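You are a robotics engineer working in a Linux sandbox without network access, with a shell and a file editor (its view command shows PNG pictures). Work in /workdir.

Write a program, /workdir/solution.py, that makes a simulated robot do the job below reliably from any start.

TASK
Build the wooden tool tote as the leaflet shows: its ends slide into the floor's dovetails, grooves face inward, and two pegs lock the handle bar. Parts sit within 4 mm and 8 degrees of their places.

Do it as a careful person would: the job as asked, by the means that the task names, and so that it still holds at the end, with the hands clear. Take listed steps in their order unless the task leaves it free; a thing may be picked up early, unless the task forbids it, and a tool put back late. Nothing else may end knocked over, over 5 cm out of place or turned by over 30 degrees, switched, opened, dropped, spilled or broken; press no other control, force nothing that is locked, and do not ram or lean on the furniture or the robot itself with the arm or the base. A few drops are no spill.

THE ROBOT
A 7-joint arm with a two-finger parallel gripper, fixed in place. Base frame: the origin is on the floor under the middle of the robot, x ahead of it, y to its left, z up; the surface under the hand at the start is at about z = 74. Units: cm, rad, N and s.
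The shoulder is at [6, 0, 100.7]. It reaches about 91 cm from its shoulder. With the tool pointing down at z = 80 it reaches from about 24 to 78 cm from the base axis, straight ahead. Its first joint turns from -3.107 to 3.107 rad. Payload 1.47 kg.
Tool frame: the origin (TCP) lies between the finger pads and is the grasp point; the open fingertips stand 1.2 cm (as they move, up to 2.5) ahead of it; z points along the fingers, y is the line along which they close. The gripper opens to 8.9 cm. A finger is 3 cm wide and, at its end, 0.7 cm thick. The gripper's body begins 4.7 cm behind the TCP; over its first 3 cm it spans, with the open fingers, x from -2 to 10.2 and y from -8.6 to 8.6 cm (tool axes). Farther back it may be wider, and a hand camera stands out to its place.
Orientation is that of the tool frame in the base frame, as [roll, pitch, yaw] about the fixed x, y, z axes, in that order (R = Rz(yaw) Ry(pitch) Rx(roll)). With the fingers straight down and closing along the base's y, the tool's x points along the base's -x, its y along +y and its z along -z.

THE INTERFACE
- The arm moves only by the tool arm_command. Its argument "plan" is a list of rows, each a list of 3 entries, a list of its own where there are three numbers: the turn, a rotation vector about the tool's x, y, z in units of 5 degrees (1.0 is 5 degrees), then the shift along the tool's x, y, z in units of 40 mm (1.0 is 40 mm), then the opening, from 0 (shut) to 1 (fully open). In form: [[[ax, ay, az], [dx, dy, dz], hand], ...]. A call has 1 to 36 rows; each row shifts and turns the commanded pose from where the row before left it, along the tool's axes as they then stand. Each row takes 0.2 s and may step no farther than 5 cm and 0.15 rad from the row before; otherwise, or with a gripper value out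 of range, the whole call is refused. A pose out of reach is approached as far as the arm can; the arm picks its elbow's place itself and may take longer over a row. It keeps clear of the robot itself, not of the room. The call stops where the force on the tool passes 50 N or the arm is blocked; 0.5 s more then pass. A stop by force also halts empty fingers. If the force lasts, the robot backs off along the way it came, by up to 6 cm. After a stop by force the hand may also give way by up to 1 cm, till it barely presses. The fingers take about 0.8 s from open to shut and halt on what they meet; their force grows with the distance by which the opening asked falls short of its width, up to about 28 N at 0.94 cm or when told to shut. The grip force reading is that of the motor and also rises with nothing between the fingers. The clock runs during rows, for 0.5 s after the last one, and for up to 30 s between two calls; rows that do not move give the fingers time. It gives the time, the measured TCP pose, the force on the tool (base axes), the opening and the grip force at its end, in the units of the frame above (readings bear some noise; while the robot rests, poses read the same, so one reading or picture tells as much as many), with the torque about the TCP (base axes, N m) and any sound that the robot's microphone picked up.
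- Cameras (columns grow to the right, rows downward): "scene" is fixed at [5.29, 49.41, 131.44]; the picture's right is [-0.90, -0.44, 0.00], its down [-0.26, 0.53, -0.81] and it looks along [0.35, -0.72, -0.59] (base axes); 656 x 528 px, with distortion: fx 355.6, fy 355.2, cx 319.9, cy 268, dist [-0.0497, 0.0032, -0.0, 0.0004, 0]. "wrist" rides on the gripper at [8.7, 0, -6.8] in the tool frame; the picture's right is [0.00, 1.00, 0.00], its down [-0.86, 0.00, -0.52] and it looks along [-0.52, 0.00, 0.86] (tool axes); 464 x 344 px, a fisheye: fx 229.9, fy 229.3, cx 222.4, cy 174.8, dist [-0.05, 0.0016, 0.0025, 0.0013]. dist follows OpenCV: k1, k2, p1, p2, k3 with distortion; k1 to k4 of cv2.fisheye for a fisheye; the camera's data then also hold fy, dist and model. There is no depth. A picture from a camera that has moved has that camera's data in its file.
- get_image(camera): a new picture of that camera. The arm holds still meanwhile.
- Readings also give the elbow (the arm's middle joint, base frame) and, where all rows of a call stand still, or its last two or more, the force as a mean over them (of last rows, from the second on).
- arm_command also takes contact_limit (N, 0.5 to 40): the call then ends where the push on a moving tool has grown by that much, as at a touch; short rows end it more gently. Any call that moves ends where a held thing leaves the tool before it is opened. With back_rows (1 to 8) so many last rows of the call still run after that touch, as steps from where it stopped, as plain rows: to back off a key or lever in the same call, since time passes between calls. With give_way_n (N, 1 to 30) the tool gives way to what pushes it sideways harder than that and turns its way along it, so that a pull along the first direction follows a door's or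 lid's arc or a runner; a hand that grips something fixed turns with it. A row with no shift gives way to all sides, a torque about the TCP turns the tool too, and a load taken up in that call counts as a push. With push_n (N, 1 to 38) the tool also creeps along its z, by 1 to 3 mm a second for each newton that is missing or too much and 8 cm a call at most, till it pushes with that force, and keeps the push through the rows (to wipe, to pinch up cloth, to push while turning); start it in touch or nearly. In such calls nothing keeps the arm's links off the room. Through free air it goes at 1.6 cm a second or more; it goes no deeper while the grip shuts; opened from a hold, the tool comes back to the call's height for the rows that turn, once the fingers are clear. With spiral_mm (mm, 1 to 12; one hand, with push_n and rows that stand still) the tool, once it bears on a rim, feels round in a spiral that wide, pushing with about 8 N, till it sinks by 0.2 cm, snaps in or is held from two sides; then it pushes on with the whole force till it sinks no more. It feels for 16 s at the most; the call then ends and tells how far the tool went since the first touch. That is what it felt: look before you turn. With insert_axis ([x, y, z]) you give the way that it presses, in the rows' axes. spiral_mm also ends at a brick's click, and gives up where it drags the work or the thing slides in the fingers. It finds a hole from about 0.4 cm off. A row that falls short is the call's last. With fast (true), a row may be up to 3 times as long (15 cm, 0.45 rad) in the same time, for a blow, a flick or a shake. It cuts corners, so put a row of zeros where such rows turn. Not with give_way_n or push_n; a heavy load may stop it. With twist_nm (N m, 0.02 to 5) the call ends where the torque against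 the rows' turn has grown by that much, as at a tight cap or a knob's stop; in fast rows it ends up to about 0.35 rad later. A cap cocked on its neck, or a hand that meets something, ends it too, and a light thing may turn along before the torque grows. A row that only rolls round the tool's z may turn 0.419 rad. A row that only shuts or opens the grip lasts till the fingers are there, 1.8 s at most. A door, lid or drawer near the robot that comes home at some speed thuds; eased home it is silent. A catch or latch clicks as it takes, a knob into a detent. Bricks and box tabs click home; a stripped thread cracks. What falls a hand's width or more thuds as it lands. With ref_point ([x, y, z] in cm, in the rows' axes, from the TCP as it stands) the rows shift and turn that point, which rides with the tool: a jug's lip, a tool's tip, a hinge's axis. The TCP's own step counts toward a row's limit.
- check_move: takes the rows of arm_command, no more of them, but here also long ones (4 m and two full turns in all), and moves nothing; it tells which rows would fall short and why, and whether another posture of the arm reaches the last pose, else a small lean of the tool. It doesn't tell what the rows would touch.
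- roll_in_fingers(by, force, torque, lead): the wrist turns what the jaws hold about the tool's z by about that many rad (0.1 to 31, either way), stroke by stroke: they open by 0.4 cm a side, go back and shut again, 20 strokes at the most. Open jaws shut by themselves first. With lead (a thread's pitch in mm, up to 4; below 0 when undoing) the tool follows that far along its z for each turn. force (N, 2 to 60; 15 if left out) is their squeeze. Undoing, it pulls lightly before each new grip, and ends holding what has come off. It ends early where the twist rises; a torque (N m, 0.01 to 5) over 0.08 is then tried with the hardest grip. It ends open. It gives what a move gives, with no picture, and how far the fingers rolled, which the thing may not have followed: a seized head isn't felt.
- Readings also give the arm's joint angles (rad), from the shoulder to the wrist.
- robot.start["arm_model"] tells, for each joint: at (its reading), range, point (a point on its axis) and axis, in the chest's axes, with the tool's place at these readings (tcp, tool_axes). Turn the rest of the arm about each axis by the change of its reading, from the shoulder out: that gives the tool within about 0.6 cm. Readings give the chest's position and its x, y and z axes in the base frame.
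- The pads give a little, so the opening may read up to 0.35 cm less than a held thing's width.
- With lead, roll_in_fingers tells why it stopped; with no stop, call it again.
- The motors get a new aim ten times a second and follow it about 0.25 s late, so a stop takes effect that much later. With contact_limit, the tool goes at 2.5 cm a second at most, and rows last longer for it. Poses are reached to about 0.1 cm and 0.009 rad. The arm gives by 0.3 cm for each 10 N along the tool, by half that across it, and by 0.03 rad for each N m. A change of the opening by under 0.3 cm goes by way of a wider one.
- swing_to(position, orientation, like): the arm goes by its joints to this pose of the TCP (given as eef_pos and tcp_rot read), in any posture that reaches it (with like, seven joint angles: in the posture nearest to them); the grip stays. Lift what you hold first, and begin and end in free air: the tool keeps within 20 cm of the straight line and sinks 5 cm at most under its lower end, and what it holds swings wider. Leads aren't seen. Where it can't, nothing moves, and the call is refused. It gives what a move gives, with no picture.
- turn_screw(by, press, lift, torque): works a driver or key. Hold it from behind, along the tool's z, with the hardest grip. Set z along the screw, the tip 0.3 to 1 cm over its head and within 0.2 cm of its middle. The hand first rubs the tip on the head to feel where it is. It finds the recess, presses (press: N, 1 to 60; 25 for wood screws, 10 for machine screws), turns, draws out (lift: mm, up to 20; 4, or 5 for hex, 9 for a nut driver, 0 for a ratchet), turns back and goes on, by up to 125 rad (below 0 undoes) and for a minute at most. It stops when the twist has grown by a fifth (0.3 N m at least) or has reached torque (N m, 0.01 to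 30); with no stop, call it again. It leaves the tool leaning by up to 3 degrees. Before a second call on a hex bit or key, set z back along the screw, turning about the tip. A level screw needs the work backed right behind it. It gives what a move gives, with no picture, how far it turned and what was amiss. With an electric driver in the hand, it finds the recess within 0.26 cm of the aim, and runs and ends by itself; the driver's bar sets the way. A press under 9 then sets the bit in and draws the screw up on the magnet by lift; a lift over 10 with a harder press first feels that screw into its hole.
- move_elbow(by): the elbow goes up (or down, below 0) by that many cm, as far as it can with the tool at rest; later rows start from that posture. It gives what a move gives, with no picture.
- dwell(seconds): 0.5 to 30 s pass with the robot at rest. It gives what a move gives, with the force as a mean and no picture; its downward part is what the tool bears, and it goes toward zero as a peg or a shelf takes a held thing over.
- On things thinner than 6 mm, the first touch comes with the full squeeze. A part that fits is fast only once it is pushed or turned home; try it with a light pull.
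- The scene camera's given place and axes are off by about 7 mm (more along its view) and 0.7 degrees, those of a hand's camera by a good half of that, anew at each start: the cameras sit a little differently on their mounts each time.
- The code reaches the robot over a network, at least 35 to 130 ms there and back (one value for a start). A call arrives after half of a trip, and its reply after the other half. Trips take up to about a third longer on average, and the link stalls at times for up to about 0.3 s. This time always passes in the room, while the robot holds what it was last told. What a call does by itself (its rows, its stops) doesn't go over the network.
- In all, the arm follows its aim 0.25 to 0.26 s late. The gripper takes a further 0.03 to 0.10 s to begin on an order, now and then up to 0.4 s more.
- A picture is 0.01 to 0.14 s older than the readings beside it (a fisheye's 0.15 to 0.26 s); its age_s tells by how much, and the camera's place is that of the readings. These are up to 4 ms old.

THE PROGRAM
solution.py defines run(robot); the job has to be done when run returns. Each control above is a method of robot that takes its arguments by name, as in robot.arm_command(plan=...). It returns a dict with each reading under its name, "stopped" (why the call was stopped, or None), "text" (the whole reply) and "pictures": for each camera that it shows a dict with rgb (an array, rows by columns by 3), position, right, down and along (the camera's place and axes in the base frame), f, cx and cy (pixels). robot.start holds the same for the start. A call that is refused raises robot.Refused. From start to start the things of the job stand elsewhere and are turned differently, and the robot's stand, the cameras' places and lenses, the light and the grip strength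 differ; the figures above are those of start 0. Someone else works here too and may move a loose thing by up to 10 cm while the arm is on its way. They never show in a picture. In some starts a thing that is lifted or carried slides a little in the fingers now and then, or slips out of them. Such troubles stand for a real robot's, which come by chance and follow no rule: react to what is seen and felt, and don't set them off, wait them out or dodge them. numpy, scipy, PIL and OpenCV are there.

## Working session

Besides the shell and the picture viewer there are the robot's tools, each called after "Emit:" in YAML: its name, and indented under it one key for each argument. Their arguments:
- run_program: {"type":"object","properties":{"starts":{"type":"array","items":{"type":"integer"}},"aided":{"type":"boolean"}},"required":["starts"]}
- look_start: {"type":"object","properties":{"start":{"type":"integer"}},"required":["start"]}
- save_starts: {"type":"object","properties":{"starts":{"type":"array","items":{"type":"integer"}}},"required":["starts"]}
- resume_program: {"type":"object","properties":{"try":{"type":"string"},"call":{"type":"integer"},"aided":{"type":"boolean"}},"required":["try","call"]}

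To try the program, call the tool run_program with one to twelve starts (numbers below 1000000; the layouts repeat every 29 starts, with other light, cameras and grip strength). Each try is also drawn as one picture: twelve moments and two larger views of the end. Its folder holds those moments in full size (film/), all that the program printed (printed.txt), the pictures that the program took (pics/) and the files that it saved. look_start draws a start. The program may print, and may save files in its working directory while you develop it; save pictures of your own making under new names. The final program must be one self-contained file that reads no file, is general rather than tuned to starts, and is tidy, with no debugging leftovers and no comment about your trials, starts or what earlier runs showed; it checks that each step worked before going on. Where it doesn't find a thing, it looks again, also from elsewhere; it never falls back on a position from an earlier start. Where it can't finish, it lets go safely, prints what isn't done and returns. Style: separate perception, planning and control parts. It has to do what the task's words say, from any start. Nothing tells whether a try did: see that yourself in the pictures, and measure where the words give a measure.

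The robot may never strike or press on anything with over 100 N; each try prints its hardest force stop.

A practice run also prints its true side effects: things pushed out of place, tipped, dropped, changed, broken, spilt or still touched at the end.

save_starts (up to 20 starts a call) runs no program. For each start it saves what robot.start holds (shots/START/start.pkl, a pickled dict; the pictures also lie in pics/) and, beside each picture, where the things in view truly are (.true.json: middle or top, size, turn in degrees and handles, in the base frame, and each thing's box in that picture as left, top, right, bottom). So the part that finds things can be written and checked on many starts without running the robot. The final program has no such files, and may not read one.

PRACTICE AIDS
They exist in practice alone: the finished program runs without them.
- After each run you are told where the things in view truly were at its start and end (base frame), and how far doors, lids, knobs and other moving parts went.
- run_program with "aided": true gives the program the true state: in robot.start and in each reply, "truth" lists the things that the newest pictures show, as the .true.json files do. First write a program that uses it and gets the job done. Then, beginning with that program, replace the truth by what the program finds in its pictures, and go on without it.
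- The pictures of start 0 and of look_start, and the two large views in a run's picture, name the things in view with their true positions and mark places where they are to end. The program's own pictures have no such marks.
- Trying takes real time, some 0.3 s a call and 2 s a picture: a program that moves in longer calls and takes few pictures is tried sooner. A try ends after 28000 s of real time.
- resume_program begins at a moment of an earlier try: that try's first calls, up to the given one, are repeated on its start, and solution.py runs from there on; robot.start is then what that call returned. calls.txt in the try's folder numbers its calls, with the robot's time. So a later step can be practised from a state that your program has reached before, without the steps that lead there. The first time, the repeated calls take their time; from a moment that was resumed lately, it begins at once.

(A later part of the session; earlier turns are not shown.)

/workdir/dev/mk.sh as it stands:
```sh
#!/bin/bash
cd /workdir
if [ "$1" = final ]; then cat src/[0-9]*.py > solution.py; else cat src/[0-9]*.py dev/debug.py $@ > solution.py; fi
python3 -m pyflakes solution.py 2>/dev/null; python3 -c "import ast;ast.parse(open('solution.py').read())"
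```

```bash
cd /workdir && cat src/5_job.py
```

```text
# ======================================================================================
# The job
# ======================================================================================

class Lookout:
    """Takes the empty hand about and keeps the world's model true to the pictures."""

    def __init__(self, robot):
        self.arm, self.world = Arm(robot), World()
        self.first_picture = robot.start["pictures"]["scene"]
        self.built = set()
        self.trails = {}

    def on_board(self, T):
        return self.world.kit.T @ T

    def aim(self):
        """The pose that the tool was told to hold, on the board."""
        return inverse(self.world.kit.T) @ self.arm.aim

    def hover(self, goal):
        """Takes the empty hand over everything to a pose given on the board."""
        way = Planner(self.world).overpass(self.aim(), goal, round(self.arm.opening))
        self.arm.move(*[(self.on_board(T), 3.5) for T in way + [goal]])
        self.arm.trim()

    def look(self, *cameras):
        return [self.world.view(self.arm.picture(camera), self.arm.tool, self.arm.opening) for camera in cameras]

    def look_from(self, spots):
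        """Wrist pictures from those of the tool poses that the arm reaches."""
        views = []
        for spot in spots:
            way = Planner(self.world).overpass(self.aim(), spot, round(self.arm.opening))
            if self.arm.reaches([self.on_board(T) for T in way + [spot]]):
                self.hover(spot)
                views += self.look("wrist")
        return views

    def match(self, views, free, reaches=(8, 4, 2, 2)):
        """Matches the board, the tote and the given frames with new pictures."""
        world = self.world
        loose = {world.kit: NUDGED, world.floor: IN_STOPS, **{part: IN_PLAY for part in self.built}, **free}
        if not all(view.fisheye for view in views):
            loose[world.scene_camera] = STEADY
        support = world.fit(views, loose, reaches=reaches, expected={world.floor: pose()})
        world.tool.T = self.arm.tool
        return support

    def inspect(self, part, uncertainty, *cameras):
        """Sees exactly where a part is, from where the hand is."""
        if self.match(self.look("wrist", *cameras), {part: uncertainty})[part].share < 0.5:
            self.lose(part)
            raise Trouble("it is not where it should be")

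    def lose(self, part, trail=None):
        self.trails[part] = trail or [self.world.place_of(part)]
        self.world.missing.add(part)

    def find_board(self):
        """Places the board roughly; where the pictures do not show it, looks from elsewhere."""
        world, arm = self.world, self.arm
        views = [world.view(self.first_picture, arm.tool, arm.opening)]
        arm.move((at_height(arm.aim, max(arm.aim[2, 3], lookout(0)[2, 3] - 5)), 3))
        for azimuth in (20, -30, 70, None):
            score, world.kit.T = world.guess_kit(views)
            if score > 0.3:
                world.fit(views, {world.kit: (2, 2, 1, 0.001, 0.001, 0.04)}, reaches=(10, 6, 3))
                first = at_height(self.on_board(SURVEY_POSES[0]), arm.aim[2, 3])
                arm.swing(first, ready_joints(first))
                if self.survey():
                    return
            if azimuth is not None:
                arm.swing(lookout(azimuth), ready_joints(lookout(azimuth)))
                views = self.look("wrist", "scene")
        raise Trouble("the board is not to be seen")

    def survey(self):
        """Goes over the board to place it exactly and learn how the cameras sit; tells whether it is there."""
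        world, arm = self.world, self.arm
        free = {world.kit: (2, 2, 1, 0.002, 0.002, 0.04), world.wrist_camera: (0.5, 0.5, 0.5, 0.01, 0.01, 0.01)}
        expected = {world.kit: shift(*world.kit.T[:3, 3]) @ turn("z", heading(world.kit.T)),
                    world.wrist_camera: CAMERA_MOUNT, world.floor: pose()}
        views = []
        for spot in SURVEY_POSES:
            arm.move(*[(self.on_board(spot), 3.5)] * 3)
            views += self.look("wrist")
            support = world.fit(views, free, reaches=(14, 8, 4) if len(views) == 1 else (8, 4), expected=expected)
            if support[world.floor].share < 0.4:
                return False
            arm.prepare_opening(3)
        free.update({part: resting(part.T) for part in world.parts.values()})
        free[world.floor] = IN_STOPS
        for _ in range(2):
            support = world.fit(views, free, reaches=(3, 2), expected=expected)
            world.learn_spread(views)
        scene = self.look("scene")
        for reaches in ((10, 6, 3, 2), (2,)):
            world.fit(scene, {world.scene_camera: (1, 1, 1, 0.015, 0.015, 0.015)}, reaches=reaches)
            world.learn_spread(scene)
        self.account_for_parts(views, support)
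        return True

    def account_for_parts(self, views, support):
        """Searches the views for the parts that are missing or that they deny."""
        world = self.world
        for part in world.parts.values():
            if part not in self.built and support[part].share < 0.6 and support[part].balance < -10:
                self.lose(part)
        for part in world.parts.values():
            if part in world.missing:
                racks = [joint.goal for joint in rack_joints(part.shape, world.room(part))]
                Search(world, part, views, self.trails[part]).run([self.trails[part][-1], seat_of(part, world)] + racks)

    def take_stock(self, wanted):
        """Looks over the board, from ever more places, till the wanted part is accounted for."""
        world, views = self.world, []
        near = self.trails[wanted][-1] if wanted in world.missing else world.place_of(wanted)
        for spots in search_poses(apply(near, wanted.shape.middle)):
            views += self.look_from(spots)
            if not views:
                continue
            loose = {part: resting(world.place_of(part)) for part in world.parts.values()
                     if part not in self.built and part not in world.missing}
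            support = self.match(views, loose)
            if support[world.fittings].share < 0.4:
                world.kit.T = world.guess_kit(views)[1]
                support = self.match(views, {world.kit: (2, 2, 0.1, 0.002, 0.002, 0.04), **loose}, (14, 8, 4, 2))
            self.account_for_parts(views, support)
            if wanted not in world.missing:
                return
        raise Trouble("it is not to be found")


class Builder(Lookout):
    """Moves the parts into their joints, checks each and tries again where a step fails."""
    ROUNDS = 8

    def __init__(self, robot):
        super().__init__(robot)
        self.held = None

    # ---- holding

    def grip(self):
        """The tool's pose in the held part's frame."""
        return inverse(self.world.grip.T @ self.held.T)

    def held_pose(self):
        return inverse(self.world.kit.T) @ self.arm.tool @ inverse(self.grip())

    def tool_for(self, T):
        """The tool's pose that puts the held part at a pose given on the board."""
        return self.on_board(T) @ self.grip()

    def feel_to(self, T, step, force):
        return self.arm.attempt((self.tool_for(T), step), contact_limit=force)

    def ease_home(self, T, way):
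        """Takes the held part the last bit to a pose, and makes up for what the arm lags along a direction."""
        self.feel_to(T, 0.05, 8)
        short = (T[:3, 3] - self.held_pose()[:3, 3]) @ way
        if 0.05 < abs(short) < 0.4:
            self.arm.attempt((self.on_board(shift(*(short * way)) @ self.aim()), 0.05), contact_limit=8)

    def check_hold(self, free=None):
        """Sees how the tote stands and whether the held part has slid in the fingers."""
        grip, part = self.world.grip, self.held
        views, before = self.look("wrist", "scene"), grip.T
        held_fast = self.match(views, {grip: HELD_FAST, **(free or {})}, (12, 6, 3, 2) if free else (4, 3, 2))
        refined, grip.T = grip.T, before
        slid = self.world.fit(views, {grip: SLID}, [part], (12, 6, 3, 2))
        if part.shape is PEG or slid[part].share < held_fast[part].share + 0.12:
            grip.T = refined
        self.world.tool.T = self.arm.tool
        self.arm.trim()

    def pick(self, part, move):
        world, arm = self.world, self.arm
        part.T = part.T @ move.naming
        arm.prepare_opening(move.width + FINGER_PLAY)
        self.hover(shift(*move.run_up) @ world.place_of(part) @ move.grip)
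        self.inspect(part, resting(world.place_of(part)))
        outside, near, goal = (self.on_board(shift(*back) @ world.place_of(part) @ move.grip)
                               for back in (move.run_up, 0.4 * unit(move.run_up), (0, 0, 0)))
        arm.attempt((outside, 1), (near, 0.5), (goal, 0.1), contact_limit=5)
        if gap(arm.tool, goal) > 0.5 or not arm.grip(move.width):
            arm.set_opening(move.width + FINGER_PLAY)
            arm.move((outside, 0.8))
            raise Trouble("the fingers did not get hold of it")
        off = to_vector(inverse(arm.tool) @ goal) * (1, 0, 1, 0, 1, 0)
        world.grip.T, part.T, part.parent = from_vector(off), inverse(move.grip), world.grip
        world.tool.T, self.held = arm.tool, part

    def carry(self, planner, joint):
        """Lifts the held part clear and takes it to the start of a joint."""
        arm = self.arm
        load = planner.load(self.grip(), round(arm.opening, 1))
        top = planner.clear_above(self.aim(), load)
        way = [top] + planner.route(top, joint.start @ self.grip(), load)
        arm.move((shift(z=0.4) @ arm.aim, 0.2), (self.on_board(top), 0.5), contact_limit=8)
        way = [self.on_board(T) for T in way if gap(T, joint.start @ self.grip()) > 0.01]
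        arm.move(*[(T, 2.5) for T in way], *arm.easing(self.tool_for(joint.start), way[-1]))

    def let_go(self):
        """Opens the fingers a little and takes them off the part."""
        world, arm, part = self.world, self.arm, self.held
        grip, width = self.grip(), round(arm.opening, 1)
        part.T, part.parent, self.held = self.held_pose(), world.kit, None
        run_up = Planner(world, part).run_up(part.T, grip, width)
        away = self.on_board(shift(*(-5 * DOWN if run_up is None else run_up)) @ self.aim())
        arm.prepare_opening(width + FINGER_PLAY)
        arm.move((arm.aim, 1), *[(away, 1.2)] * 3)
        arm.trim()

    def put_away(self):
        """Frees the hand after a step has failed."""
        world, arm, part = self.world, self.arm, self.held
        if arm.opening < 0.3:
            self.lose(part, [inverse(world.kit.T) @ T @ inverse(self.grip()) for T in arm.trail])
            part.T, part.parent, self.held = self.trails[part][-1], world.kit, None
            return
        planner = Planner(world, part)
        joints = [joint for joint in rack_joints(part.shape, planner.room)
                  if planner.hand_fits(joint.poses_from(joint.rims[0]) @ self.grip(), round(arm.opening, 1)).all()]
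        try:
            if not joints:
                raise Trouble("no rack can take it")
            joint = min(joints, key=lambda joint: gap(self.tool_for(joint.goal), arm.aim))
            self.carry(planner, joint)
            self.slide(joint)
        except Trouble:
            if arm.opening < 0.3:
                raise
            arm.attempt((shift(z=-apply(self.held_pose(), part.shape.corners)[:, 2].min()) @ arm.aim, 0.4), contact_limit=3)
        self.let_go()

    # ---- joining

    def slide(self, joint, short=0.0, force=4.0):
        """Slides the held part along a joint till it is so far short of the goal, feeling round where it catches."""
        arm, least_left, stalls = self.arm, np.inf, 0
        marks = [mark for rim in joint.rims for mark in ((rim + 0.3, 0.4), (rim - 0.5, 0.07))] + [(short + 0.3, 0.3)]
        while stalls < 3:
            left = joint.left(self.held_pose())
            legs = [(self.tool_for(joint.short_by(distance)), step) for distance, step in marks if short < distance < left]
            if arm.attempt(*legs, (self.tool_for(joint.short_by(short)), 0.08), contact_limit=force):
                return
            left = joint.left(self.held_pose())
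            if abs(left - short) < 0.25:
                return
            stalls, least_left = (0 if left < least_left - 0.5 else stalls + 1), min(left, least_left)
            if any(abs(left - rim) < 0.7 for rim in joint.rims):
                arm.feel_round(self.world.kit.T[:3, :3] @ joint.way, 3, 0.3)
            else:
                self.feel_to(shift(z=0.05 * (-1) ** stalls) @ joint.short_by(left + 0.3 * np.sign(left - short)), 0.1, 10)
                force += 2
        raise Trouble("it does not go in")

    def fit_end(self, part):
        self.check_hold()
        joint = joint_of(part, self.world)
        left = joint.left(self.held_pose())
        self.arm.attempt(*self.arm.easing(self.tool_for(joint.short_by(left)), step=0.5), contact_limit=4)
        if left > 1:
            self.slide(joint, 0.4, 5)
            self.match(self.look("wrist"), {self.world.grip: (0.1, 0.03, 0.05, 0.002, 0.005, 0.002)})
            self.arm.trim()
        self.ease_home(joint_of(part, self.world).goal, joint.way)

    def fit_from_above(self, part):
        joint = joint_of(part, self.world)
        for rim, short in zip(joint.rims, [rim + 0.8 for rim in joint.rims[1:]] + [0]):
            if joint.left(self.held_pose()) > rim:
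                self.check_hold()
                joint = joint_of(part, self.world)
                self.arm.attempt(*self.arm.easing(self.tool_for(joint.short_by(rim + 0.7)), step=0.4), contact_limit=4)
            if joint.left(self.held_pose()) > short:
                self.slide(joint, short)

    def wiggle(self, joint, start, end, rows, sway, heave):
        """Moves the bar along and sways it, so that an end that it has tilted can fall back upright."""
        k = np.arange(1, rows + 1)
        fade = np.minimum((rows - k) / 8, 1)
        path = np.c_[np.interp(k, (0, rows - 8), (start, end)), sway * fade * np.sin(k * np.pi / 4),
                     heave * fade * np.sin(k * np.pi / 14)]
        return self.arm.attempt(*[(self.tool_for(joint.goal @ shift(*p)), 1) for p in path], contact_limit=6)

    def ends_upright(self):
        """Whether both ends' windows stand over their slots."""
        ends = [self.world.parts[name] for name in ENDS]
        self.check_hold({end: TILTED for end in ends})
        print("** leans", [round(abs(apply(end.T, (0, 0, WINDOW_Z[1]))[0]) - SLOT_X, 2) for end in ends])
        return all(abs(abs(apply(end.T, (0, 0, WINDOW_Z[1]))[0]) - SLOT_X) < 0.35 for end in ends)

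    def enter_window(self, part, halfway):
        """Works the bar's tip into the next window. A miss hardly pushes back, but it tilts the ends."""
        for sway in (0.25, 0.35, 0.45):
            joint = joint_of(part, self.world, halfway)
            rim = joint.rims[-1]
            self.arm.move(*self.arm.easing(self.tool_for(joint.short_by(rim + 0.8)), step=0.5), contact_limit=6)
            self.ends_upright()
            joint = joint_of(part, self.world, halfway)
            self.feel_to(joint.short_by(rim - 0.1), 0.1, 4)
            if self.wiggle(joint, rim - 0.1, rim - 1.0, 36, sway, sway / 2) and self.ends_upright():
                return
        raise Trouble("it does not go into the window")

    def fit_bar(self, part, halfway):
        joint = joint_of(part, self.world, halfway)
        if joint.left(self.held_pose()) > joint.rims[-1] - 0.5:
            self.enter_window(part, halfway)
            joint = joint_of(part, self.world, halfway)
        left = joint.left(self.held_pose())
        if left > 4:
            self.arm.move((self.tool_for(joint.short_by(1)), 0.5), contact_limit=6)
            left = 1
        if not (self.wiggle(joint, left, 0, 72 if left > 1.5 else 24, 0.15, 0.05) and self.ends_upright()):
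            raise Trouble("it drags the ends along")
        self.ease_home(shift(z=-0.08) @ joint_of(part, self.world, halfway).goal, joint.way)

    def press_peg(self, part):
        """Presses a peg down with the fingertips, which also tells whether it is home."""
        arm, home = self.arm, self.on_board(press_pose(seat_of(part, self.world)))
        above = shift(z=3) @ home
        arm.prepare_opening(0)
        arm.move(*[(above, 1)] * 4)
        for force in (8, 18):
            arm.attempt((shift(z=-0.7) @ home, 0.15), contact_limit=force)
            proud = arm.tool[2, 3] - home[2, 3]
            if proud < 0.35:
                break
        arm.prepare_opening(3)
        arm.move(*[(above, 1)] * 3)
        print("** proud", round(proud, 2))
        if proud < -0.45:
            self.lose(part)
            raise Trouble("it is not in its hole")
        return proud if proud > 0.35 else 0.0

    # ---- deciding

    def choose(self, planner, joints, exact_only, entered=False):
        """The easiest move into one of the joints that the arm reaches, or None."""
        for move in itertools.islice(planner.moves(joints, exact_only, entered), 25):
            way = planner.outline(move, self.aim(), entered)
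            if way and self.arm.reaches([self.on_board(T) for T in way]):
                return move
        return None

    def plan(self, part, joint=None, entered=False):
        """A planner and its move: into the joint if a grip allows it, or else into a rack for a new grip.

        Where the hand has no room, the leaflet is taken to stand a little farther back.
        """
        for leeway in (0, 1, 2, 3):
            planner = Planner(self.world, part, leeway)
            move = joint and self.choose(planner, [joint], True, entered)
            for on_end in (False, True):
                racks = [rack for rack in rack_joints(part.shape, planner.room, on_end) if rack.left_for(part.shape, planner.place) is None]
                move = move or (not entered and self.choose(planner, racks, False))
            if move:
                return planner, move
        raise Trouble(f"there is no way to grip the {part.name}")

    def stow(self, part, planner, move):
        """Stands a part in a rack, out of the way and ready for a good grip."""
        self.pick(part, move)
        self.carry(planner, move.joint)
        self.check_hold()
        self.slide(move.joint)
        self.let_go()
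        part.T = settled(part.T, part.shape)
        self.inspect(part, resting(part.T))

    def join(self, part, halfway, retreat, entered):
        """Fits the held part and lets it go. If that fails, draws it back."""
        try:
            if part.shape is BAR:
                self.fit_bar(part, halfway)
            elif part.shape is END:
                self.fit_end(part)
            else:
                self.fit_from_above(part)
        except Slipped:
            raise
        except Trouble:
            if not self.arm.attempt(*[(self.tool_for(T), 0.3) for T in retreat], contact_limit=12) or entered:
                self.let_go()
            raise
        self.let_go()
        proud = self.press_peg(part) if part.shape is PEG else 0.0
        seat = shift(z=proud) @ seat_of(part, self.world)
        part.T = at_height(part.T, seat[2, 3]) if part.shape in (END, BAR) else seat
        self.inspect(part, SEATED, "scene")

    def advance(self, part):
        """Makes the next move that brings a part nearer to its seat."""
        world = self.world
        left = joint_of(part, world).left_for(part.shape, world.place_of(part))
        entered = left is not None
        halfway = part.shape is BAR and not (entered and left < SLOT_X + 1.5)
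        joint = joint_of(part, world, halfway)
        for other in world.parts.values():
            if other not in (part, *self.built, *world.missing) and not entered and blocks(other, part, joint, world):
                return self.stow(other, *self.plan(other))
        planner, move = self.plan(part, joint, entered)
        if move.joint is not joint:
            return self.stow(part, planner, move)
        self.pick(part, move)
        if not entered:
            self.carry(planner, joint)
        self.join(part, halfway, [self.held_pose()] if entered else [joint.mouth, joint.start], entered)

    def is_home(self, part, slack):
        """Whether a part sits in its seat; one that slides in sideways may be so far short of it or beyond."""
        off, angle = misfit(part, seat_of(part, self.world), self.world)
        way = joint_of(part, self.world).way
        along = abs(off @ way) < slack if part.shape in (END, BAR) else off[2] < 0.25
        return part not in self.world.missing and along and np.linalg.norm(np.cross(off, way)) < 0.45 and angle < 4

    def install(self, part):
        unsure = part in self.world.missing
        self.built.discard(part)
        for attempt in range(self.ROUNDS):
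            try:
                if self.held:
                    self.put_away()
                if unsure:
                    self.take_stock(part)
                    unsure = False
                if not self.is_home(part, 0.15 + 0.03 * attempt):
                    self.advance(part)
                if self.is_home(part, 0.15 + 0.03 * attempt):
                    part.attach(self.world.floor)
                    self.built.add(part)
                    return
            except Trouble as trouble:
                print(f"Trouble with the {part.name}: {trouble}.")
                unsure = True
        raise Trouble(f"the {part.name} is not in its place")

    def review(self):
        """Looks the tote over and returns the parts that are not in their places."""
        world = self.world
        views = self.look_from(REVIEW_POSES)
        support = self.match(views, {part: SEATED for part in self.built})
        faults = []
        for name, part in world.parts.items():
            off, angle = misfit(part, world.floor.T @ SEATS[name], world)
            print("** review", name, np.round(off, 2), round(angle, 1), np.round(support[part], 2))
            if part not in self.built or support[part].share < 0.4 or np.linalg.norm(off) > 0.4 or angle > 8:
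                faults.append(name)
        return faults

    def free_hand(self):
        """Lets go safely of whatever is held, and rises."""
        for _ in range(2):
            if self.held:
                with contextlib.suppress(Trouble):
                    self.put_away()
        self.arm.attempt((at_height(self.arm.aim, max(self.arm.aim[2, 3], TABLE_Z + 26)), 2))

    def build(self):
        """Returns the names of the parts that are not in their places at the end."""
        try:
            self.find_board()
            for name in STEPS:
                self.install(self.world.parts[name])
            return self.review()
        except Trouble as trouble:
            print(f"Giving up: {trouble}.")
            self.free_hand()
            return [name for name, part in self.world.parts.items() if part not in self.built]


def run(robot):
    faults = Builder(robot).build()
    print(f"Not done: {', '.join(faults)}." if faults else "The tote is built.")
```

```bash
cd /workdir && cat src/2_perception.py
```

```text
# ======================================================================================
# Perception
# ======================================================================================

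# How far a frame may be off, as three shifts and three turns in its own axes.
ANYHOW = (0.7, 0.7, 0.7, 0.1, 0.1, 0.1)
NUDGED = (0.3, 0.3, 0.03, 0.0005, 0.0005, 0.006)
SEATED = (0.15, 0.15, 0.02, 0.005, 0.01, 0.01)
TILTED = (0.1, 0.08, 0.02, 0.003, 0.05, 0.003)
IN_STOPS = (0.04, 0.04, 0.004, 0.0005, 0.0005, 0.002)
IN_PLAY = (0.06, 0.06, 0.02, 0.003, 0.003, 0.002)
HELD_FAST = (0.03, 0.03, 0.02, 0.002, 0.002, 0.002)
STEADY = (0.05, 0.05, 0.05, 0.001, 0.001, 0.001)
SLID = (0.2, 0.03, 0.6, 0.002, 0.06, 0.002)

LINE_WORTH = 3.0       # the points along one straight edge err together, so they count as this many at most


# The share of a body's edges that pictures confirm, and the amount confirmed less twice the amount denied.
Support = collections.namedtuple("Support", "share balance")


def resting(T):
    """How far a loose part at this pose on the board may be off. One that lies level only shifts and swivels."""
    upright = np.abs(T[2, :3]) > 0.9999
    if not upright.any():
        return 0.3, 0.3, 0.3, 0.02, 0.02, 0.02
    return (*np.where(upright, 0.004, 0.3), *np.where(upright, 0.02, 0.001))


def settled(T, shape):
    """The pose made level and set on the nearest level surface, if it nearly is so."""
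    axis = T[:3, np.argmax(np.abs(T[2, :3]))]
    if abs(axis[2]) < 0.985:
        return T
    middle = shift(*apply(T, shape.middle))
    T = middle @ from_vector(np.r_[0, 0, 0, np.cross(axis, (0, 0, np.sign(axis[2])))]) @ inverse(middle) @ T
    rise = min(np.array(LEVELS) - apply(T, shape.corners)[:, 2].min(), key=abs)
    return shift(z=rise) @ T if abs(rise) < 0.3 else T


class Frame:
    """A pose given in a parent frame, and the shape that stands there, if any."""

    def __init__(self, T, parent=None, shape=None, name=""):
        self.T, self.parent, self.shape, self.name = T, parent, shape, name

    def chain(self):
        return (self.parent.chain() if self.parent else []) + [self]

    def world(self):
        return self.parent.world() @ self.T if self.parent else self.T

    def attach(self, parent):
        self.T, self.parent = inverse(parent.world()) @ self.world(), parent


class Camera(Frame):
    """A camera's frame, and by how many pixels its bright patches spread into dark ones."""
    spread = 0.0


def camera_pose(picture):
    U, _, V = np.linalg.svd(np.array([picture["right"], picture["down"], picture["along"]]).T)
    return pose(picture["position"], U @ V)


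class View:
    """One picture, with the frame of its camera and the hand as it then stood."""

    def __init__(self, picture, camera, tool, opening):
        self.camera, self.tool = camera, tool
        self.focal = np.array([picture["f"], picture["fy"]])
        self.centre = np.array([picture["cx"], picture["cy"]])
        self.dist = np.array(picture["dist"], float)
        self.fisheye = picture["model"] == "fisheye"
        self.hand = hand_shape(round(opening, 1), with_camera=not self.fisheye)
        self.rgb = picture["rgb"].astype(np.float32)
        self.tone = 16 * np.sqrt(self.rgb + 4)
        self.size = np.array(self.rgb.shape[1::-1])
        self.woodness = self._woodness()

    def _woodness(self):
        """From 0 for grey, blue or green to 1 for the colours of wood."""
        red, green, blue = cv2.split(np.log(cv2.GaussianBlur(self.rgb, (0, 0), 0.8) + 6))
        warm, rosy = red - blue, red - green
        grey = (np.abs(warm) < 0.3) & (green > 3.6) & (green < 5.4)
        warm, rosy = warm - np.median(warm[grey]), rosy - np.median(rosy[grey])
        return np.clip((warm - 0.12) / 0.15, 0, 1) * np.clip(rosy / 0.06, 0, 1)

    def pixels(self, q):
        """Projects points given in the camera's frame."""
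        k, r = self.dist, np.hypot(q[..., 0], q[..., 1]) + 1e-9
        if self.fisheye:
            t = np.minimum(np.arctan2(r, q[..., 2]), 1.5)
            bent = t * np.polyval([k[3], k[2], k[1], k[0], 1], t * t)
            return q[..., :2] * (bent / r)[..., None] * self.focal + self.centre
        z = np.maximum(q[..., 2], 0.5 * r)
        x, y = q[..., 0] / z, q[..., 1] / z
        r2 = x * x + y * y
        gain = np.polyval([k[4], k[1], k[0], 1], r2)
        return np.stack([x * gain + 2 * k[2] * x * y + k[3] * (r2 + 2 * x * x),
                         y * gain + 2 * k[3] * x * y + k[2] * (r2 + 2 * y * y)], -1) * self.focal + self.centre

    def project(self, points):
        return self.pixels(apply(inverse(self.camera.world()), points))

    def covers(self, uv):
        inside = np.all((uv > 4) & (uv < self.size - 5), axis=-1)
        return inside & (np.linalg.norm(uv - self.centre, axis=-1) < 0.95 * self.focal[0]) if self.fisheye else inside

    def sample(self, image, uv):
        """The image at pixel positions, given as an array of rows, columns and 2."""
        return cv2.remap(image, uv.astype(np.float32), None, cv2.INTER_CUBIC, borderMode=cv2.BORDER_REPLICATE)

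    def nearest(self, image, uv):
        at = np.clip(np.rint(uv).astype(int), 0, self.size - 1)
        return image[at[..., 1], at[..., 0]]


class Edges:
    """The edge points of one body that a view should show, and where it does show them."""

    def __init__(self, view, body, index):
        self.view, self.body = view, body
        self.points, self.lines = body.shape.points[index], body.shape.lines[index]
        T = body.world()
        self.uv = view.project(apply(T, self.points))
        step = view.project(apply(T, self.points + body.shape.steps[index])) - self.uv
        self.along = unit(step)
        self.normal = self.along[:, ::-1] * (1, -1)
        self.weight = np.minimum(np.linalg.norm(step, axis=1) / 5, 1)
        self.seen = self.uv
        self.found = np.zeros(len(index), bool)

    def search(self, reach):
        """Finds the strongest step in colour across each edge, within so many pixels."""
        s = np.arange(-reach - 1, reach + 1.01, 0.5)
        line = self.uv[:, None] + s[:, None] * self.normal[:, None]
        profile = sum(self.view.sample(self.view.tone, line + o * self.along[:, None]) for o in (-1.3, 0, 1.3)) / 3
        change = profile[:, 2:] - profile[:, :-2]
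        grey = change.mean(2, keepdims=True)
        g = np.linalg.norm(grey + 2 * (change - grey), axis=2)
        peaks = g[:, 1:-1] * (g[:, 1:-1] >= np.maximum(g[:, 2:], g[:, :-2]))
        i = (np.sqrt(peaks) * np.exp(-0.5 * (s[2:-2] / reach) ** 2)).argmax(1)
        rows = np.arange(len(g))
        a, b, c = g[rows, i], g[rows, i + 1], g[rows, i + 2]
        offset = s[i + 2] + np.clip(0.25 * (a - c) / np.minimum(a - 2 * b + c, -1e-6), -0.5, 0.5)
        light = (profile ** 2).mean(2)
        after, before = light[rows, np.minimum(i + 6, len(s) - 1)], light[rows, np.maximum(i - 2, 0)]
        self.contrast = (after - before) / (after + before)
        self.seen = self.uv + (offset + self.view.camera.spread * self.contrast)[:, None] * self.normal
        self.found = peaks[rows, i] > 5
        self.strength = np.minimum(peaks[rows, i] / 15, 1)

    def misses(self):
        return ((self.view.project(apply(self.body.world(), self.points)) - self.seen) * self.normal).sum(1)

    def slopes(self, frame):
        """How the misses change with a small motion of the frame, in its own axes."""
        sign = (frame in self.body.chain()) - (frame in self.view.camera.chain())
        if not sign:
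            return None
        F = frame.world()
        p = apply(self.body.world(), self.points)
        ahead = self.view.project(p[None] + 1e-3 * F[:3, :3].T[:, None]) - self.view.project(p)
        g = 1e3 * (ahead * self.normal).sum(2).T
        return sign * np.c_[g, np.cross(apply(inverse(F), p), g)]


class World:
    """What is known of the board, the parts and the cameras, and the means to match it with pictures."""

    def __init__(self):
        self.kit = Frame(shift(z=TABLE_Z + BOARD_THICKNESS))
        self.tool = Frame(pose())
        self.grip = Frame(pose(), self.tool, name="grip")
        self.wrist_camera = Camera(CAMERA_MOUNT, self.tool)
        self.scene_camera = None
        self.board = Frame(pose(), self.kit, BOARD, "board")
        self.fittings = Frame(pose(), self.kit, FITTINGS, "fittings")
        self.floor = Frame(pose(), self.kit, FLOOR, "floor")
        self.parts = {name: Frame(T, self.kit, shape, name) for name, (shape, T) in RACKS.items()}
        self.missing = set()

    def bodies(self):
        return [b for b in (self.board, self.fittings, self.floor, *self.parts.values()) if b not in self.missing]

    def place_of(self, frame):
        """A frame's pose on the board."""
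        return inverse(self.kit.T) @ frame.world()

    def room(self, without, leeway=0.0):
        """The free space that is left by all known bodies but one and by the leaflet, set back by the leeway."""
        solids = [(body.shape, self.place_of(body)) for body in self.bodies() if body is not without]
        return Room(-BOARD_THICKNESS, solids + [(LEAFLET_SPACE, shift(y=leeway))])

    def view(self, picture, tool, opening):
        if picture["model"] != "fisheye":
            self.scene_camera = self.scene_camera or Camera(camera_pose(picture))
            return View(picture, self.scene_camera, tool, opening)
        finer_axes = camera_pose(picture)[:3, :3] @ CAMERA_MOUNT[:3, :3].T
        return View(picture, self.wrist_camera, pose(tool[:3, 3], finer_axes), opening)

    def in_sight(self, view, points, blockers):
        """Which points, given in the base frame, the view shows."""
        self.tool.T = view.tool
        eye = view.camera.world()[:3, 3]
        index = np.flatnonzero(view.covers(view.project(points)))
        for solid, T, grow in [(view.hand, view.tool, 0.12)] + [(b.shape, b.world(), -0.015) for b in blockers]:
            back = inverse(T)
            index = index[~solid.hides(apply(back, points[index]), apply(back, eye), grow)]
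        return index

    def edges(self, view, bodies, reach):
        """Looks for the bodies' edges near where they should be."""
        self.tool.T = view.tool
        result = []
        for body in bodies:
            index = self.in_sight(view, apply(body.world(), body.shape.points), self.bodies())
            if len(index):
                result.append(Edges(view, body, index))
                result[-1].search(reach)
        if result and reach <= 3:
            self._mute_crowded(result)
        return result

    @staticmethod
    def _mute_crowded(edges):
        """Edges that run side by side within a few pixels blur into one."""
        uv, normal = np.vstack([e.uv for e in edges]), np.vstack([e.normal for e in edges])
        i, j = cKDTree(uv).query_pairs(4.0, output_type="ndarray").T
        apart = np.abs(((uv[i] - uv[j]) * normal[i]).sum(1))
        close = (apart > 0.4) & (apart < 2.5) & (np.abs((normal[i] * normal[j]).sum(1)) > 0.9)
        scale = np.ones(len(uv))
        scale[np.r_[i[close], j[close]]] = 0.1
        for e, part in zip(edges, np.split(scale, np.cumsum([len(e.uv) for e in edges])[:-1])):
            e.weight = e.weight * part

    def fit(self, views, free, bodies=None, reaches=(6, 3, 2), expected=None):
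        """Moves the free frames till the bodies' edges lie on those in the views.

        free gives each frame's uncertainty about its expected pose: three shifts and three turns in
        its own axes. Returns the support that the views give to each body.
        """
        frames = list(free)
        prior = [(expected or {}).get(f, f.T) for f in frames]
        stiffness = 1 / np.concatenate([free[f] for f in frames]) ** 2
        for reach in reaches:
            matches = [e for view in views for e in self.edges(view, bodies or self.bodies(), reach)]
            rows = [self._equations(e, frames) for e in matches]
            if not rows:
                break
            J, miss, weight = (np.concatenate(column) for column in zip(*rows))
            away = np.concatenate([to_vector(inverse(T) @ f.T) for T, f in zip(prior, frames)])
            step = np.zeros(len(away))
            for softness in np.geomspace(reach / 2, reach / 5, 8):
                w = weight / (1 + ((miss + J @ step) / softness) ** 2) / 0.6 ** 2
                step = -np.linalg.solve((J.T * w) @ J + np.diag(stiffness), (J.T * w) @ miss + stiffness * away)
            for f, change in zip(frames, step.reshape(-1, 6)):
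                f.T = f.T @ from_vector(change)
        return self._support(matches)

    def _equations(self, edges, frames):
        self.tool.T = edges.view.tool
        slopes = [edges.slopes(f) for f in frames]
        J = np.hstack([np.zeros((len(edges.uv), 6)) if s is None else s for s in slopes])
        weight = edges.weight * edges.found * edges.strength
        shared_error = np.bincount(edges.lines, weight)[edges.lines] / LINE_WORTH
        return J, edges.misses(), weight / (1 + shared_error)

    def _support(self, matches):
        totals = {}
        for e in matches:
            self.tool.T = e.view.tool
            good = e.found & (np.abs(e.misses()) < 1.0)
            totals[e.body] = totals.get(e.body, 0) + np.array([e.weight @ good, e.weight.sum()])
        support = {body: Support(good / (total + 2), good - 2 * (total - good)) for body, (good, total) in totals.items()}
        return collections.defaultdict(lambda: Support(0.0, 0.0), support)

    def learn_spread(self, views):
        """Measures how far the camera of these views puts edges to their dark side."""
        matches = [e for view in views for e in self.edges(view, self.bodies(), 2)]
        shifted = total = 0.0
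        for e in matches:
            self.tool.T = e.view.tool
            miss = e.misses()
            weight = e.weight * e.found * (np.abs(miss) < 1.2) * e.contrast
            shifted, total = shifted + weight @ miss, total + weight @ e.contrast
        views[0].camera.spread += shifted / (total + 5)

    def guess_kit(self, views):
        """The board's pose that best explains where the views show wood, and how well it does."""
        heights, z = np.arange(0.6, 14, 1.8), self.kit.T[2, 3]

        def lattice(reach):
            axis = np.arange(-reach, reach + 1.0)
            return np.stack(np.meshgrid(heights, axis, axis, indexing="ij")[::-1], -1)

        cells = lattice(42)
        wooden = [b for b in self.bodies() if b is not self.board and b.shape is not BAR]
        distance = np.min([b.shape.distance(apply(inverse(b.T), cells)) for b in wooden], axis=0)
        wood = distance < 0.3
        bare = (distance > 1.5) & (BOARD.distance(cells) < 1)
        pattern = (wood / wood.sum() - bare / bare.sum()).astype(np.float32)

        room, evidence = lattice(120) + (0, 0, z), 0
        for view in views:
            self.tool.T = view.tool
            uv = view.project(room)
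            evidence = evidence + (view.nearest(view.woodness, uv) - 0.3) * view.covers(uv) / len(views)
        evidence = evidence.astype(np.float32)

        def best_at(angle):
            M = cv2.getRotationMatrix2D((42, 42), -float(angle), 1)
            score = sum(cv2.matchTemplate(e, cv2.warpAffine(p, M, p.shape), cv2.TM_CCORR)
                        for e, p in zip(evidence, pattern))
            y, x = np.unravel_index(score.argmax(), score.shape)
            return score[y, x], x - 78.0, y - 78.0, angle

        rough = max(best_at(angle) for angle in range(0, 360, 5))[3]
        score, x, y, angle = max(best_at(angle) for angle in rough + np.arange(-4, 4.1, 0.5))
        return score, shift(x, y, z) @ turn("z", angle)


class Clues:
    """What a view shows that no known body explains, mapped onto the board's plane as seen from the camera."""
    CORNER, PIXEL, SIZE, BINS = np.array([-56.0, -34.0]), 0.2, np.array([560, 340]), 8

    def __init__(self, world, view):
        plane = np.moveaxis(np.indices(self.SIZE), 0, -1) * self.PIXEL + self.CORNER
        plane = np.dstack([plane, np.zeros(self.SIZE)])
        rays = apply(world.kit.T, plane.reshape(-1, 3))

        def mask(index):
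            return ndimage.binary_erosion(np.isin(np.arange(len(rays)), index).reshape(self.SIZE))

        in_view = mask(world.in_sight(view, rays, []))
        bare = mask(world.in_sight(view, rays, [body for body in world.bodies() if body is not world.board]))
        self.eye = world.place_of(view.camera)[:3, 3]
        uv = view.project(rays).reshape(*self.SIZE, 2)
        wood = 2 * view.nearest(view.woodness, uv) - 1
        self.wood = bare * np.where(BOARD.distance(plane) < 2, wood, np.minimum(wood, 0))

        tone = view.sample(view.tone, uv)
        du, dv = (cv2.Sobel(tone, cv2.CV_32F, *order) / 4 for order in ((0, 1), (1, 0)))
        strength = np.minimum(np.sqrt((du ** 2 + dv ** 2).sum(2)) / 40, 1)
        direction = np.arctan2(2 * (du * dv).sum(2), (du ** 2 - dv ** 2).sum(2)) / 2 + np.pi / 2
        known = np.zeros((self.BINS, *self.SIZE), bool)
        for body in world.bodies():
            index = world.in_sight(view, apply(body.world(), body.shape.points), world.bodies())
            T, points, steps = world.place_of(body), body.shape.points[index], body.shape.steps[index]
            known[self._edge_cells(apply(T, points), apply(T, points + steps))] = True
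        known = ndimage.maximum_filter(known, (3, 4, 4), mode="wrap")
        self.edges = np.array([strength * np.maximum(np.cos(2 * (direction - k * np.pi / self.BINS)), 0) ** 3
                               for k in range(self.BINS)]) * ~known
        self.edges = (ndimage.gaussian_filter(self.edges, (0, 0.8, 0.8)) - 0.15) * in_view * ~known

    def _spots(self, points):
        rays = points - self.eye
        return (self.eye[:2] + rays[..., :2] * self.eye[2] / np.maximum(-rays[..., 2:], 1) - self.CORNER) / self.PIXEL

    def _cells(self, spots):
        return tuple(np.moveaxis(np.clip((spots + 0.5).astype(int), 0, self.SIZE - 1), -1, 0))

    def _edge_cells(self, points, next_points):
        spots = self._spots(points)
        step = self._spots(next_points) - spots
        bins = np.rint(np.arctan2(step[..., 1], step[..., 0]) * self.BINS / np.pi).astype(int) % self.BINS
        return (bins, *self._cells(spots))

    def wood_at(self, points):
        """1 where the view shows new wood, -1 where it shows none, 0 where it cannot tell."""
        return self.wood[self._cells(self._spots(points))]

    def scores(self, T, shape, surface):
        """How much of the new wood and the new edges a shape would account for at each of the poses."""
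        eye = np.einsum("nji,nj->ni", T[:, :3, :3], self.eye - T[:, :3, 3])
        points, normals = surface
        area = np.maximum((unit(eye[:, None] - points) * normals).sum(-1), 0) / np.linalg.norm(normals, axis=1).sum()
        some = slice(None, None, max(1, len(shape.points) // 90))
        ends = shape.points[some], shape.points[some] + shape.steps[some]
        facing = np.einsum("npd,pfd->npf", eye[:, None] - ends[0], shape.faces[some]).max(-1) > 0
        edges = self.edges[self._edge_cells(apply(T, ends[0]), apply(T, ends[1]))]
        return (self.wood_at(apply(T, points)) * area).sum(1) + (edges * facing).mean(1)


class Search:
    """Finds a missing part however it lies, given views and some poses that it had lately."""

    def __init__(self, world, part, views, trail):
        self.world, self.part, self.views, self.trail = world, part, views, np.array(trail)
        self.room = world.room(part)
        self.random = np.random.default_rng(len(views))
        self.surface = part.shape.surface(100)
        self.hull = np.vstack([self.surface[0], part.shape.corners[::3]])
        self.clues = [Clues(world, view) for view in views if view.fisheye]

    def _scores(self, T):
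        afloat_or_sunk = np.maximum(np.abs(self.room.clearance(T, self.hull, order=0)) - 0.3, 0)
        return np.mean([c.scores(T, self.part.shape, self.surface) for c in self.clues], axis=0) - 0.04 * afloat_or_sunk

    def _guesses(self, count):
        """Resting poses at new wood or near the trail, turned as on the trail or with some face about level."""
        random, shape = self.random, self.part.shape
        cells = np.mgrid[-40:40:0.7, -19:17:0.7, 0.3:12:0.7].reshape(3, -1).T
        odds = np.maximum(sum(c.wood_at(cells) for c in self.clues) - 1, 1e-6) ** 2
        at_wood = cells[random.choice(len(cells), count, p=odds / odds.sum())]
        trail = self.trail[random.integers(len(self.trail), size=count)]
        near_trail = apply(trail, [shape.middle])[:, 0] + random.normal(size=(count, 3)) * random.choice((1, 4), (count, 1))
        level = (Rotation.from_rotvec(np.outer(random.uniform(0, 2 * np.pi, count), (0, 0, 1)))
                 * Rotation.create_group("O")[random.integers(24, size=count)])
        kept, from_wood = random.random((2, count, 1)) < np.array([0.3, 0.5])[:, None, None]
        rotations = Rotation.from_quat(np.where(kept, Rotation.from_matrix(trail[:, :3, :3]).as_quat(), level.as_quat()))
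        rotations = Rotation.from_rotvec(random.normal(size=(count, 3)) * random.choice((0.01, 0.1, 0.5), (count, 1))) * rotations
        anchors = np.where(from_wood, self.hull[random.integers(len(self.hull), size=count)], shape.middle)
        return self.room.lowered(poses(np.where(from_wood, at_wood, near_trail) - rotations.apply(anchors), rotations), self.hull)

    def _climb(self, T, tries=30):
        """Improves each pose by ever smaller random steps; returns them with the best first."""
        shape, count = self.part.shape, len(T) * tries
        for size in np.geomspace(1, 0.06, 22):
            steps = self.random.normal(size=(count, 6)) * size * (self.random.random((count, 6)) < 0.5)
            steps[::tries] = 0
            moves = poses(steps[:, :3], Rotation.from_rotvec(steps[:, 3:] * 2.5 / shape.size.max()))
            trials = np.repeat(T, tries, axis=0) @ shift(*shape.middle) @ moves @ shift(*-shape.middle)
            scores = self._scores(trials).reshape(len(T), tries)
            T = trials[np.arange(len(T)) * tries + scores.argmax(1)]
        return T[np.argsort(-scores.max(1))]

    def _candidates(self):
        shape, guesses = self.part.shape, self._guesses(40000)
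        scores = np.concatenate([self._scores(batch) for batch in np.split(guesses, 40)])
        flips = [pose()] + [shape.turned(axis, 180) for axis in "xyz"]
        found = []
        for T in self._climb(guesses[np.argsort(-scores)[:60]]):
            if len(found) < 20 and all(gap(T, other) > 1.5 for other in found):
                found += [T @ flip for flip in flips]
        return found + [T @ shape.turned("x", 90) for T in found[::4] if shape is BAR]

    def _tried(self, T, uncertainty):
        """Matches edges from a pose; returns whether the part then rests on something, its support and its pose."""
        part = self.part
        part.T = T
        support = self.world.fit(self.views, {part: uncertainty}, [part], (7, 4, 3, 2))[part]
        return abs(self.room.clearance(part.T, part.shape.skin)) < 0.35, support.balance, support.share, part.T

    def run(self, likely):
        """Tries the best candidates and the likely poses; keeps the best and tells whether it convinces."""
        world, part = self.world, self.part
        part.parent = world.kit
        world.missing.discard(part)
        best = max((self._tried(T, ANYHOW) for T in self._candidates() + likely), key=lambda result: result[:2])
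        level = settled(best[-1], part.shape)
        level = self._tried(level, resting(level))
        rests, balance, share, part.T = level if level[0] and level[1] > best[1] - 4 else best
        if not (rests and share > 0.7 and balance > 8):
            world.missing.add(part)
        return part not in world.missing
```

```bash
cd /workdir && dev/mk.sh && cat dev/lg.sh && cat dev/t_rec.py && cat dev/exp3.py && cat dev/show.py
```

```text
#!/bin/bash
grep -E "^ *[0-9]+ +[0-9.]+ .* n[0-9]|fit#|^--|^Trouble|Error|^\*\*|went since" /workdir/runs/$1/out.txt | sed -E 's/ +/ /g; s/\[ /[/g; s/ \]/]/g' | cut -c1-${2:-260}
from t_mock import *
def scenario(name,T,layout=5,others={}):
    R,B=builder(); w=B.world; w.kit.T=truth_kit(layout); B.arm.aim=B.arm.tool=R.T=w.kit.T@downward(0,0,22)
    w.scene_camera=Camera(pose())
    B.press_peg=lambda p:0.0; B.take_stock=lambda p:None
    for n in SEATS:
        if n==name: break
        p=w.parts[n]; p.T=SEATS[n]; p.parent=w.floor; B.built.add(p)
    for n,U in others.items(): w.parts[n].T=U
    p=w.parts[name]
    if T is not None: p.T=T
    B.ROUNDS=4
    try: B.install(p); return True
    except Trouble as e: print('FAILED',e); return False
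def flat(shape,x,y,yaw,axis,ang=90,z=0):
    T=shift(x,y,0)@turn('z',yaw)@turn(axis,ang)@shift(*-shape.middle)
    return shift(z=z-apply(T,shape.corners)[:,2].min())@T
if __name__=='__main__':
  import builtins; pr=print
  for l in (4,):
    print('--',l); scenario('second peg',None,l)
  for l,T in ((16,shift(10.63,14.8,1)@turn('z',180)),(19,shift(17.4,14.7,1)@turn('z',-1))):
    print('--',l); scenario('handle bar',T,l)

def _build(self):
    self.survey(); w, arm = self.world, self.arm
    def chk(*poses):
        aims=[arm.aim]+[self.on_board(T) for T in poses]
        steps = [to_vector(inverse(a) @ b) for a, b in zip(aims, aims[1:])]
        r=self.robot.check_move(plan=[[(s[3:] / np.radians(5)).tolist(), (s[:3] / 4).tolist(), 0.5] for s in steps])
        print('** check', {k:v for k,v in r.items()})
    chk(downward(0,0,20))
    chk(downward(0,0,20,0),downward(0,0,20,-90),downward(0,0,20,-170),downward(0,60,20,-170),downward(0,0,20,-170))
    print('** ranges',[j['range'] for j in self.robot.start['arm_model']['joints']] if 'joints' in self.robot.start['arm_model'] else self.robot.start['arm_model'])
    def drop(name, grip, width, rise, way):
        part=w.parts[name]; self.pick(part, grip, width)
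        T=self.lift(self.place_of(part)[2,3]+rise)
        arm.move((self.tool_for(shift(*way)@T),2))
        A=self.tool_for(shift(*(np.array(way)*1.0+unit(np.array(way,float))*8))@T)
        w.tool.T=arm.tool; part.attach(w.kit); self.held=None; arm.prepare_opening(width+1.5); arm.attempt((A,2)); w.missing.add(part)
        c=part.T[:3,3]; V=[]
        for du,f in ((0,90),(12,150),(-12,30)):
            self.hover(downward(np.clip(c[0]+du,-26,26),np.clip(c[1],-8,4)-5,24,f,15)); V+=self.look('wrist')
        r=self.robot.get_image(camera='scene'); V.append(w.view(r['pictures']['scene'],arm.tool,arm.opening))
        self.match(V,{}); print('** drop',name,len(LOG)-1,[t for t in r.get('truth',[]) if name.split()[1] in str(t.get('name'))] if isinstance(r.get('truth'),list) else r.get('truth'))
    P=w.parts
    drop('first peg', downward(0,0,6,90),1.17,4,(-3,-4,0))
    drop('first divider', downward(0,-3,6,90,27),.8,3,(5,0,0))
    drop('first side', inverse(P['first side'].T)@downward(25,-6.3,6.6,0),1.0,8.5,(-14,3,0))
    drop('handle bar', downward(3,0,2,180),2,8,(0,-8,0))
    drop('first end', downward(0,0,11.5),1.2,3,(3,-2,0))
Builder.build=_build
from lib import *
import sys
L=load(sys.argv[1]); mode=sys.argv[2]; ims=[]
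for i in map(int,sys.argv[3].split(',')):
    w,V=at_fit(L,i)
    for v in V[-2:]:
        if ('w' in mode and v.fisheye) or ('s' in mode and not v.fisheye):
            b=[w.board] if 'r' in mode else None
            sc=1.3 if 'm' in mode else 2
            if v.fisheye: ims.append(overlay(w,v,sc,b,label=str(i),hand='h' in mode))
            else:
                w.tool.T=v.tool; c=v.project(v.tool[:3,3][None]+(0,0,-3))[0]; x0=int(np.clip(c[0]-116,0,656-232)); y0=int(np.clip(c[1]-86,0,528-172))
                ims.append(overlay(w,v,2*sc,b,label=str(i),hand='h' in mode,crop=(x0,x0+232,y0,y0+172)))
grid(ims,3 if 'm' in mode else 2)
```

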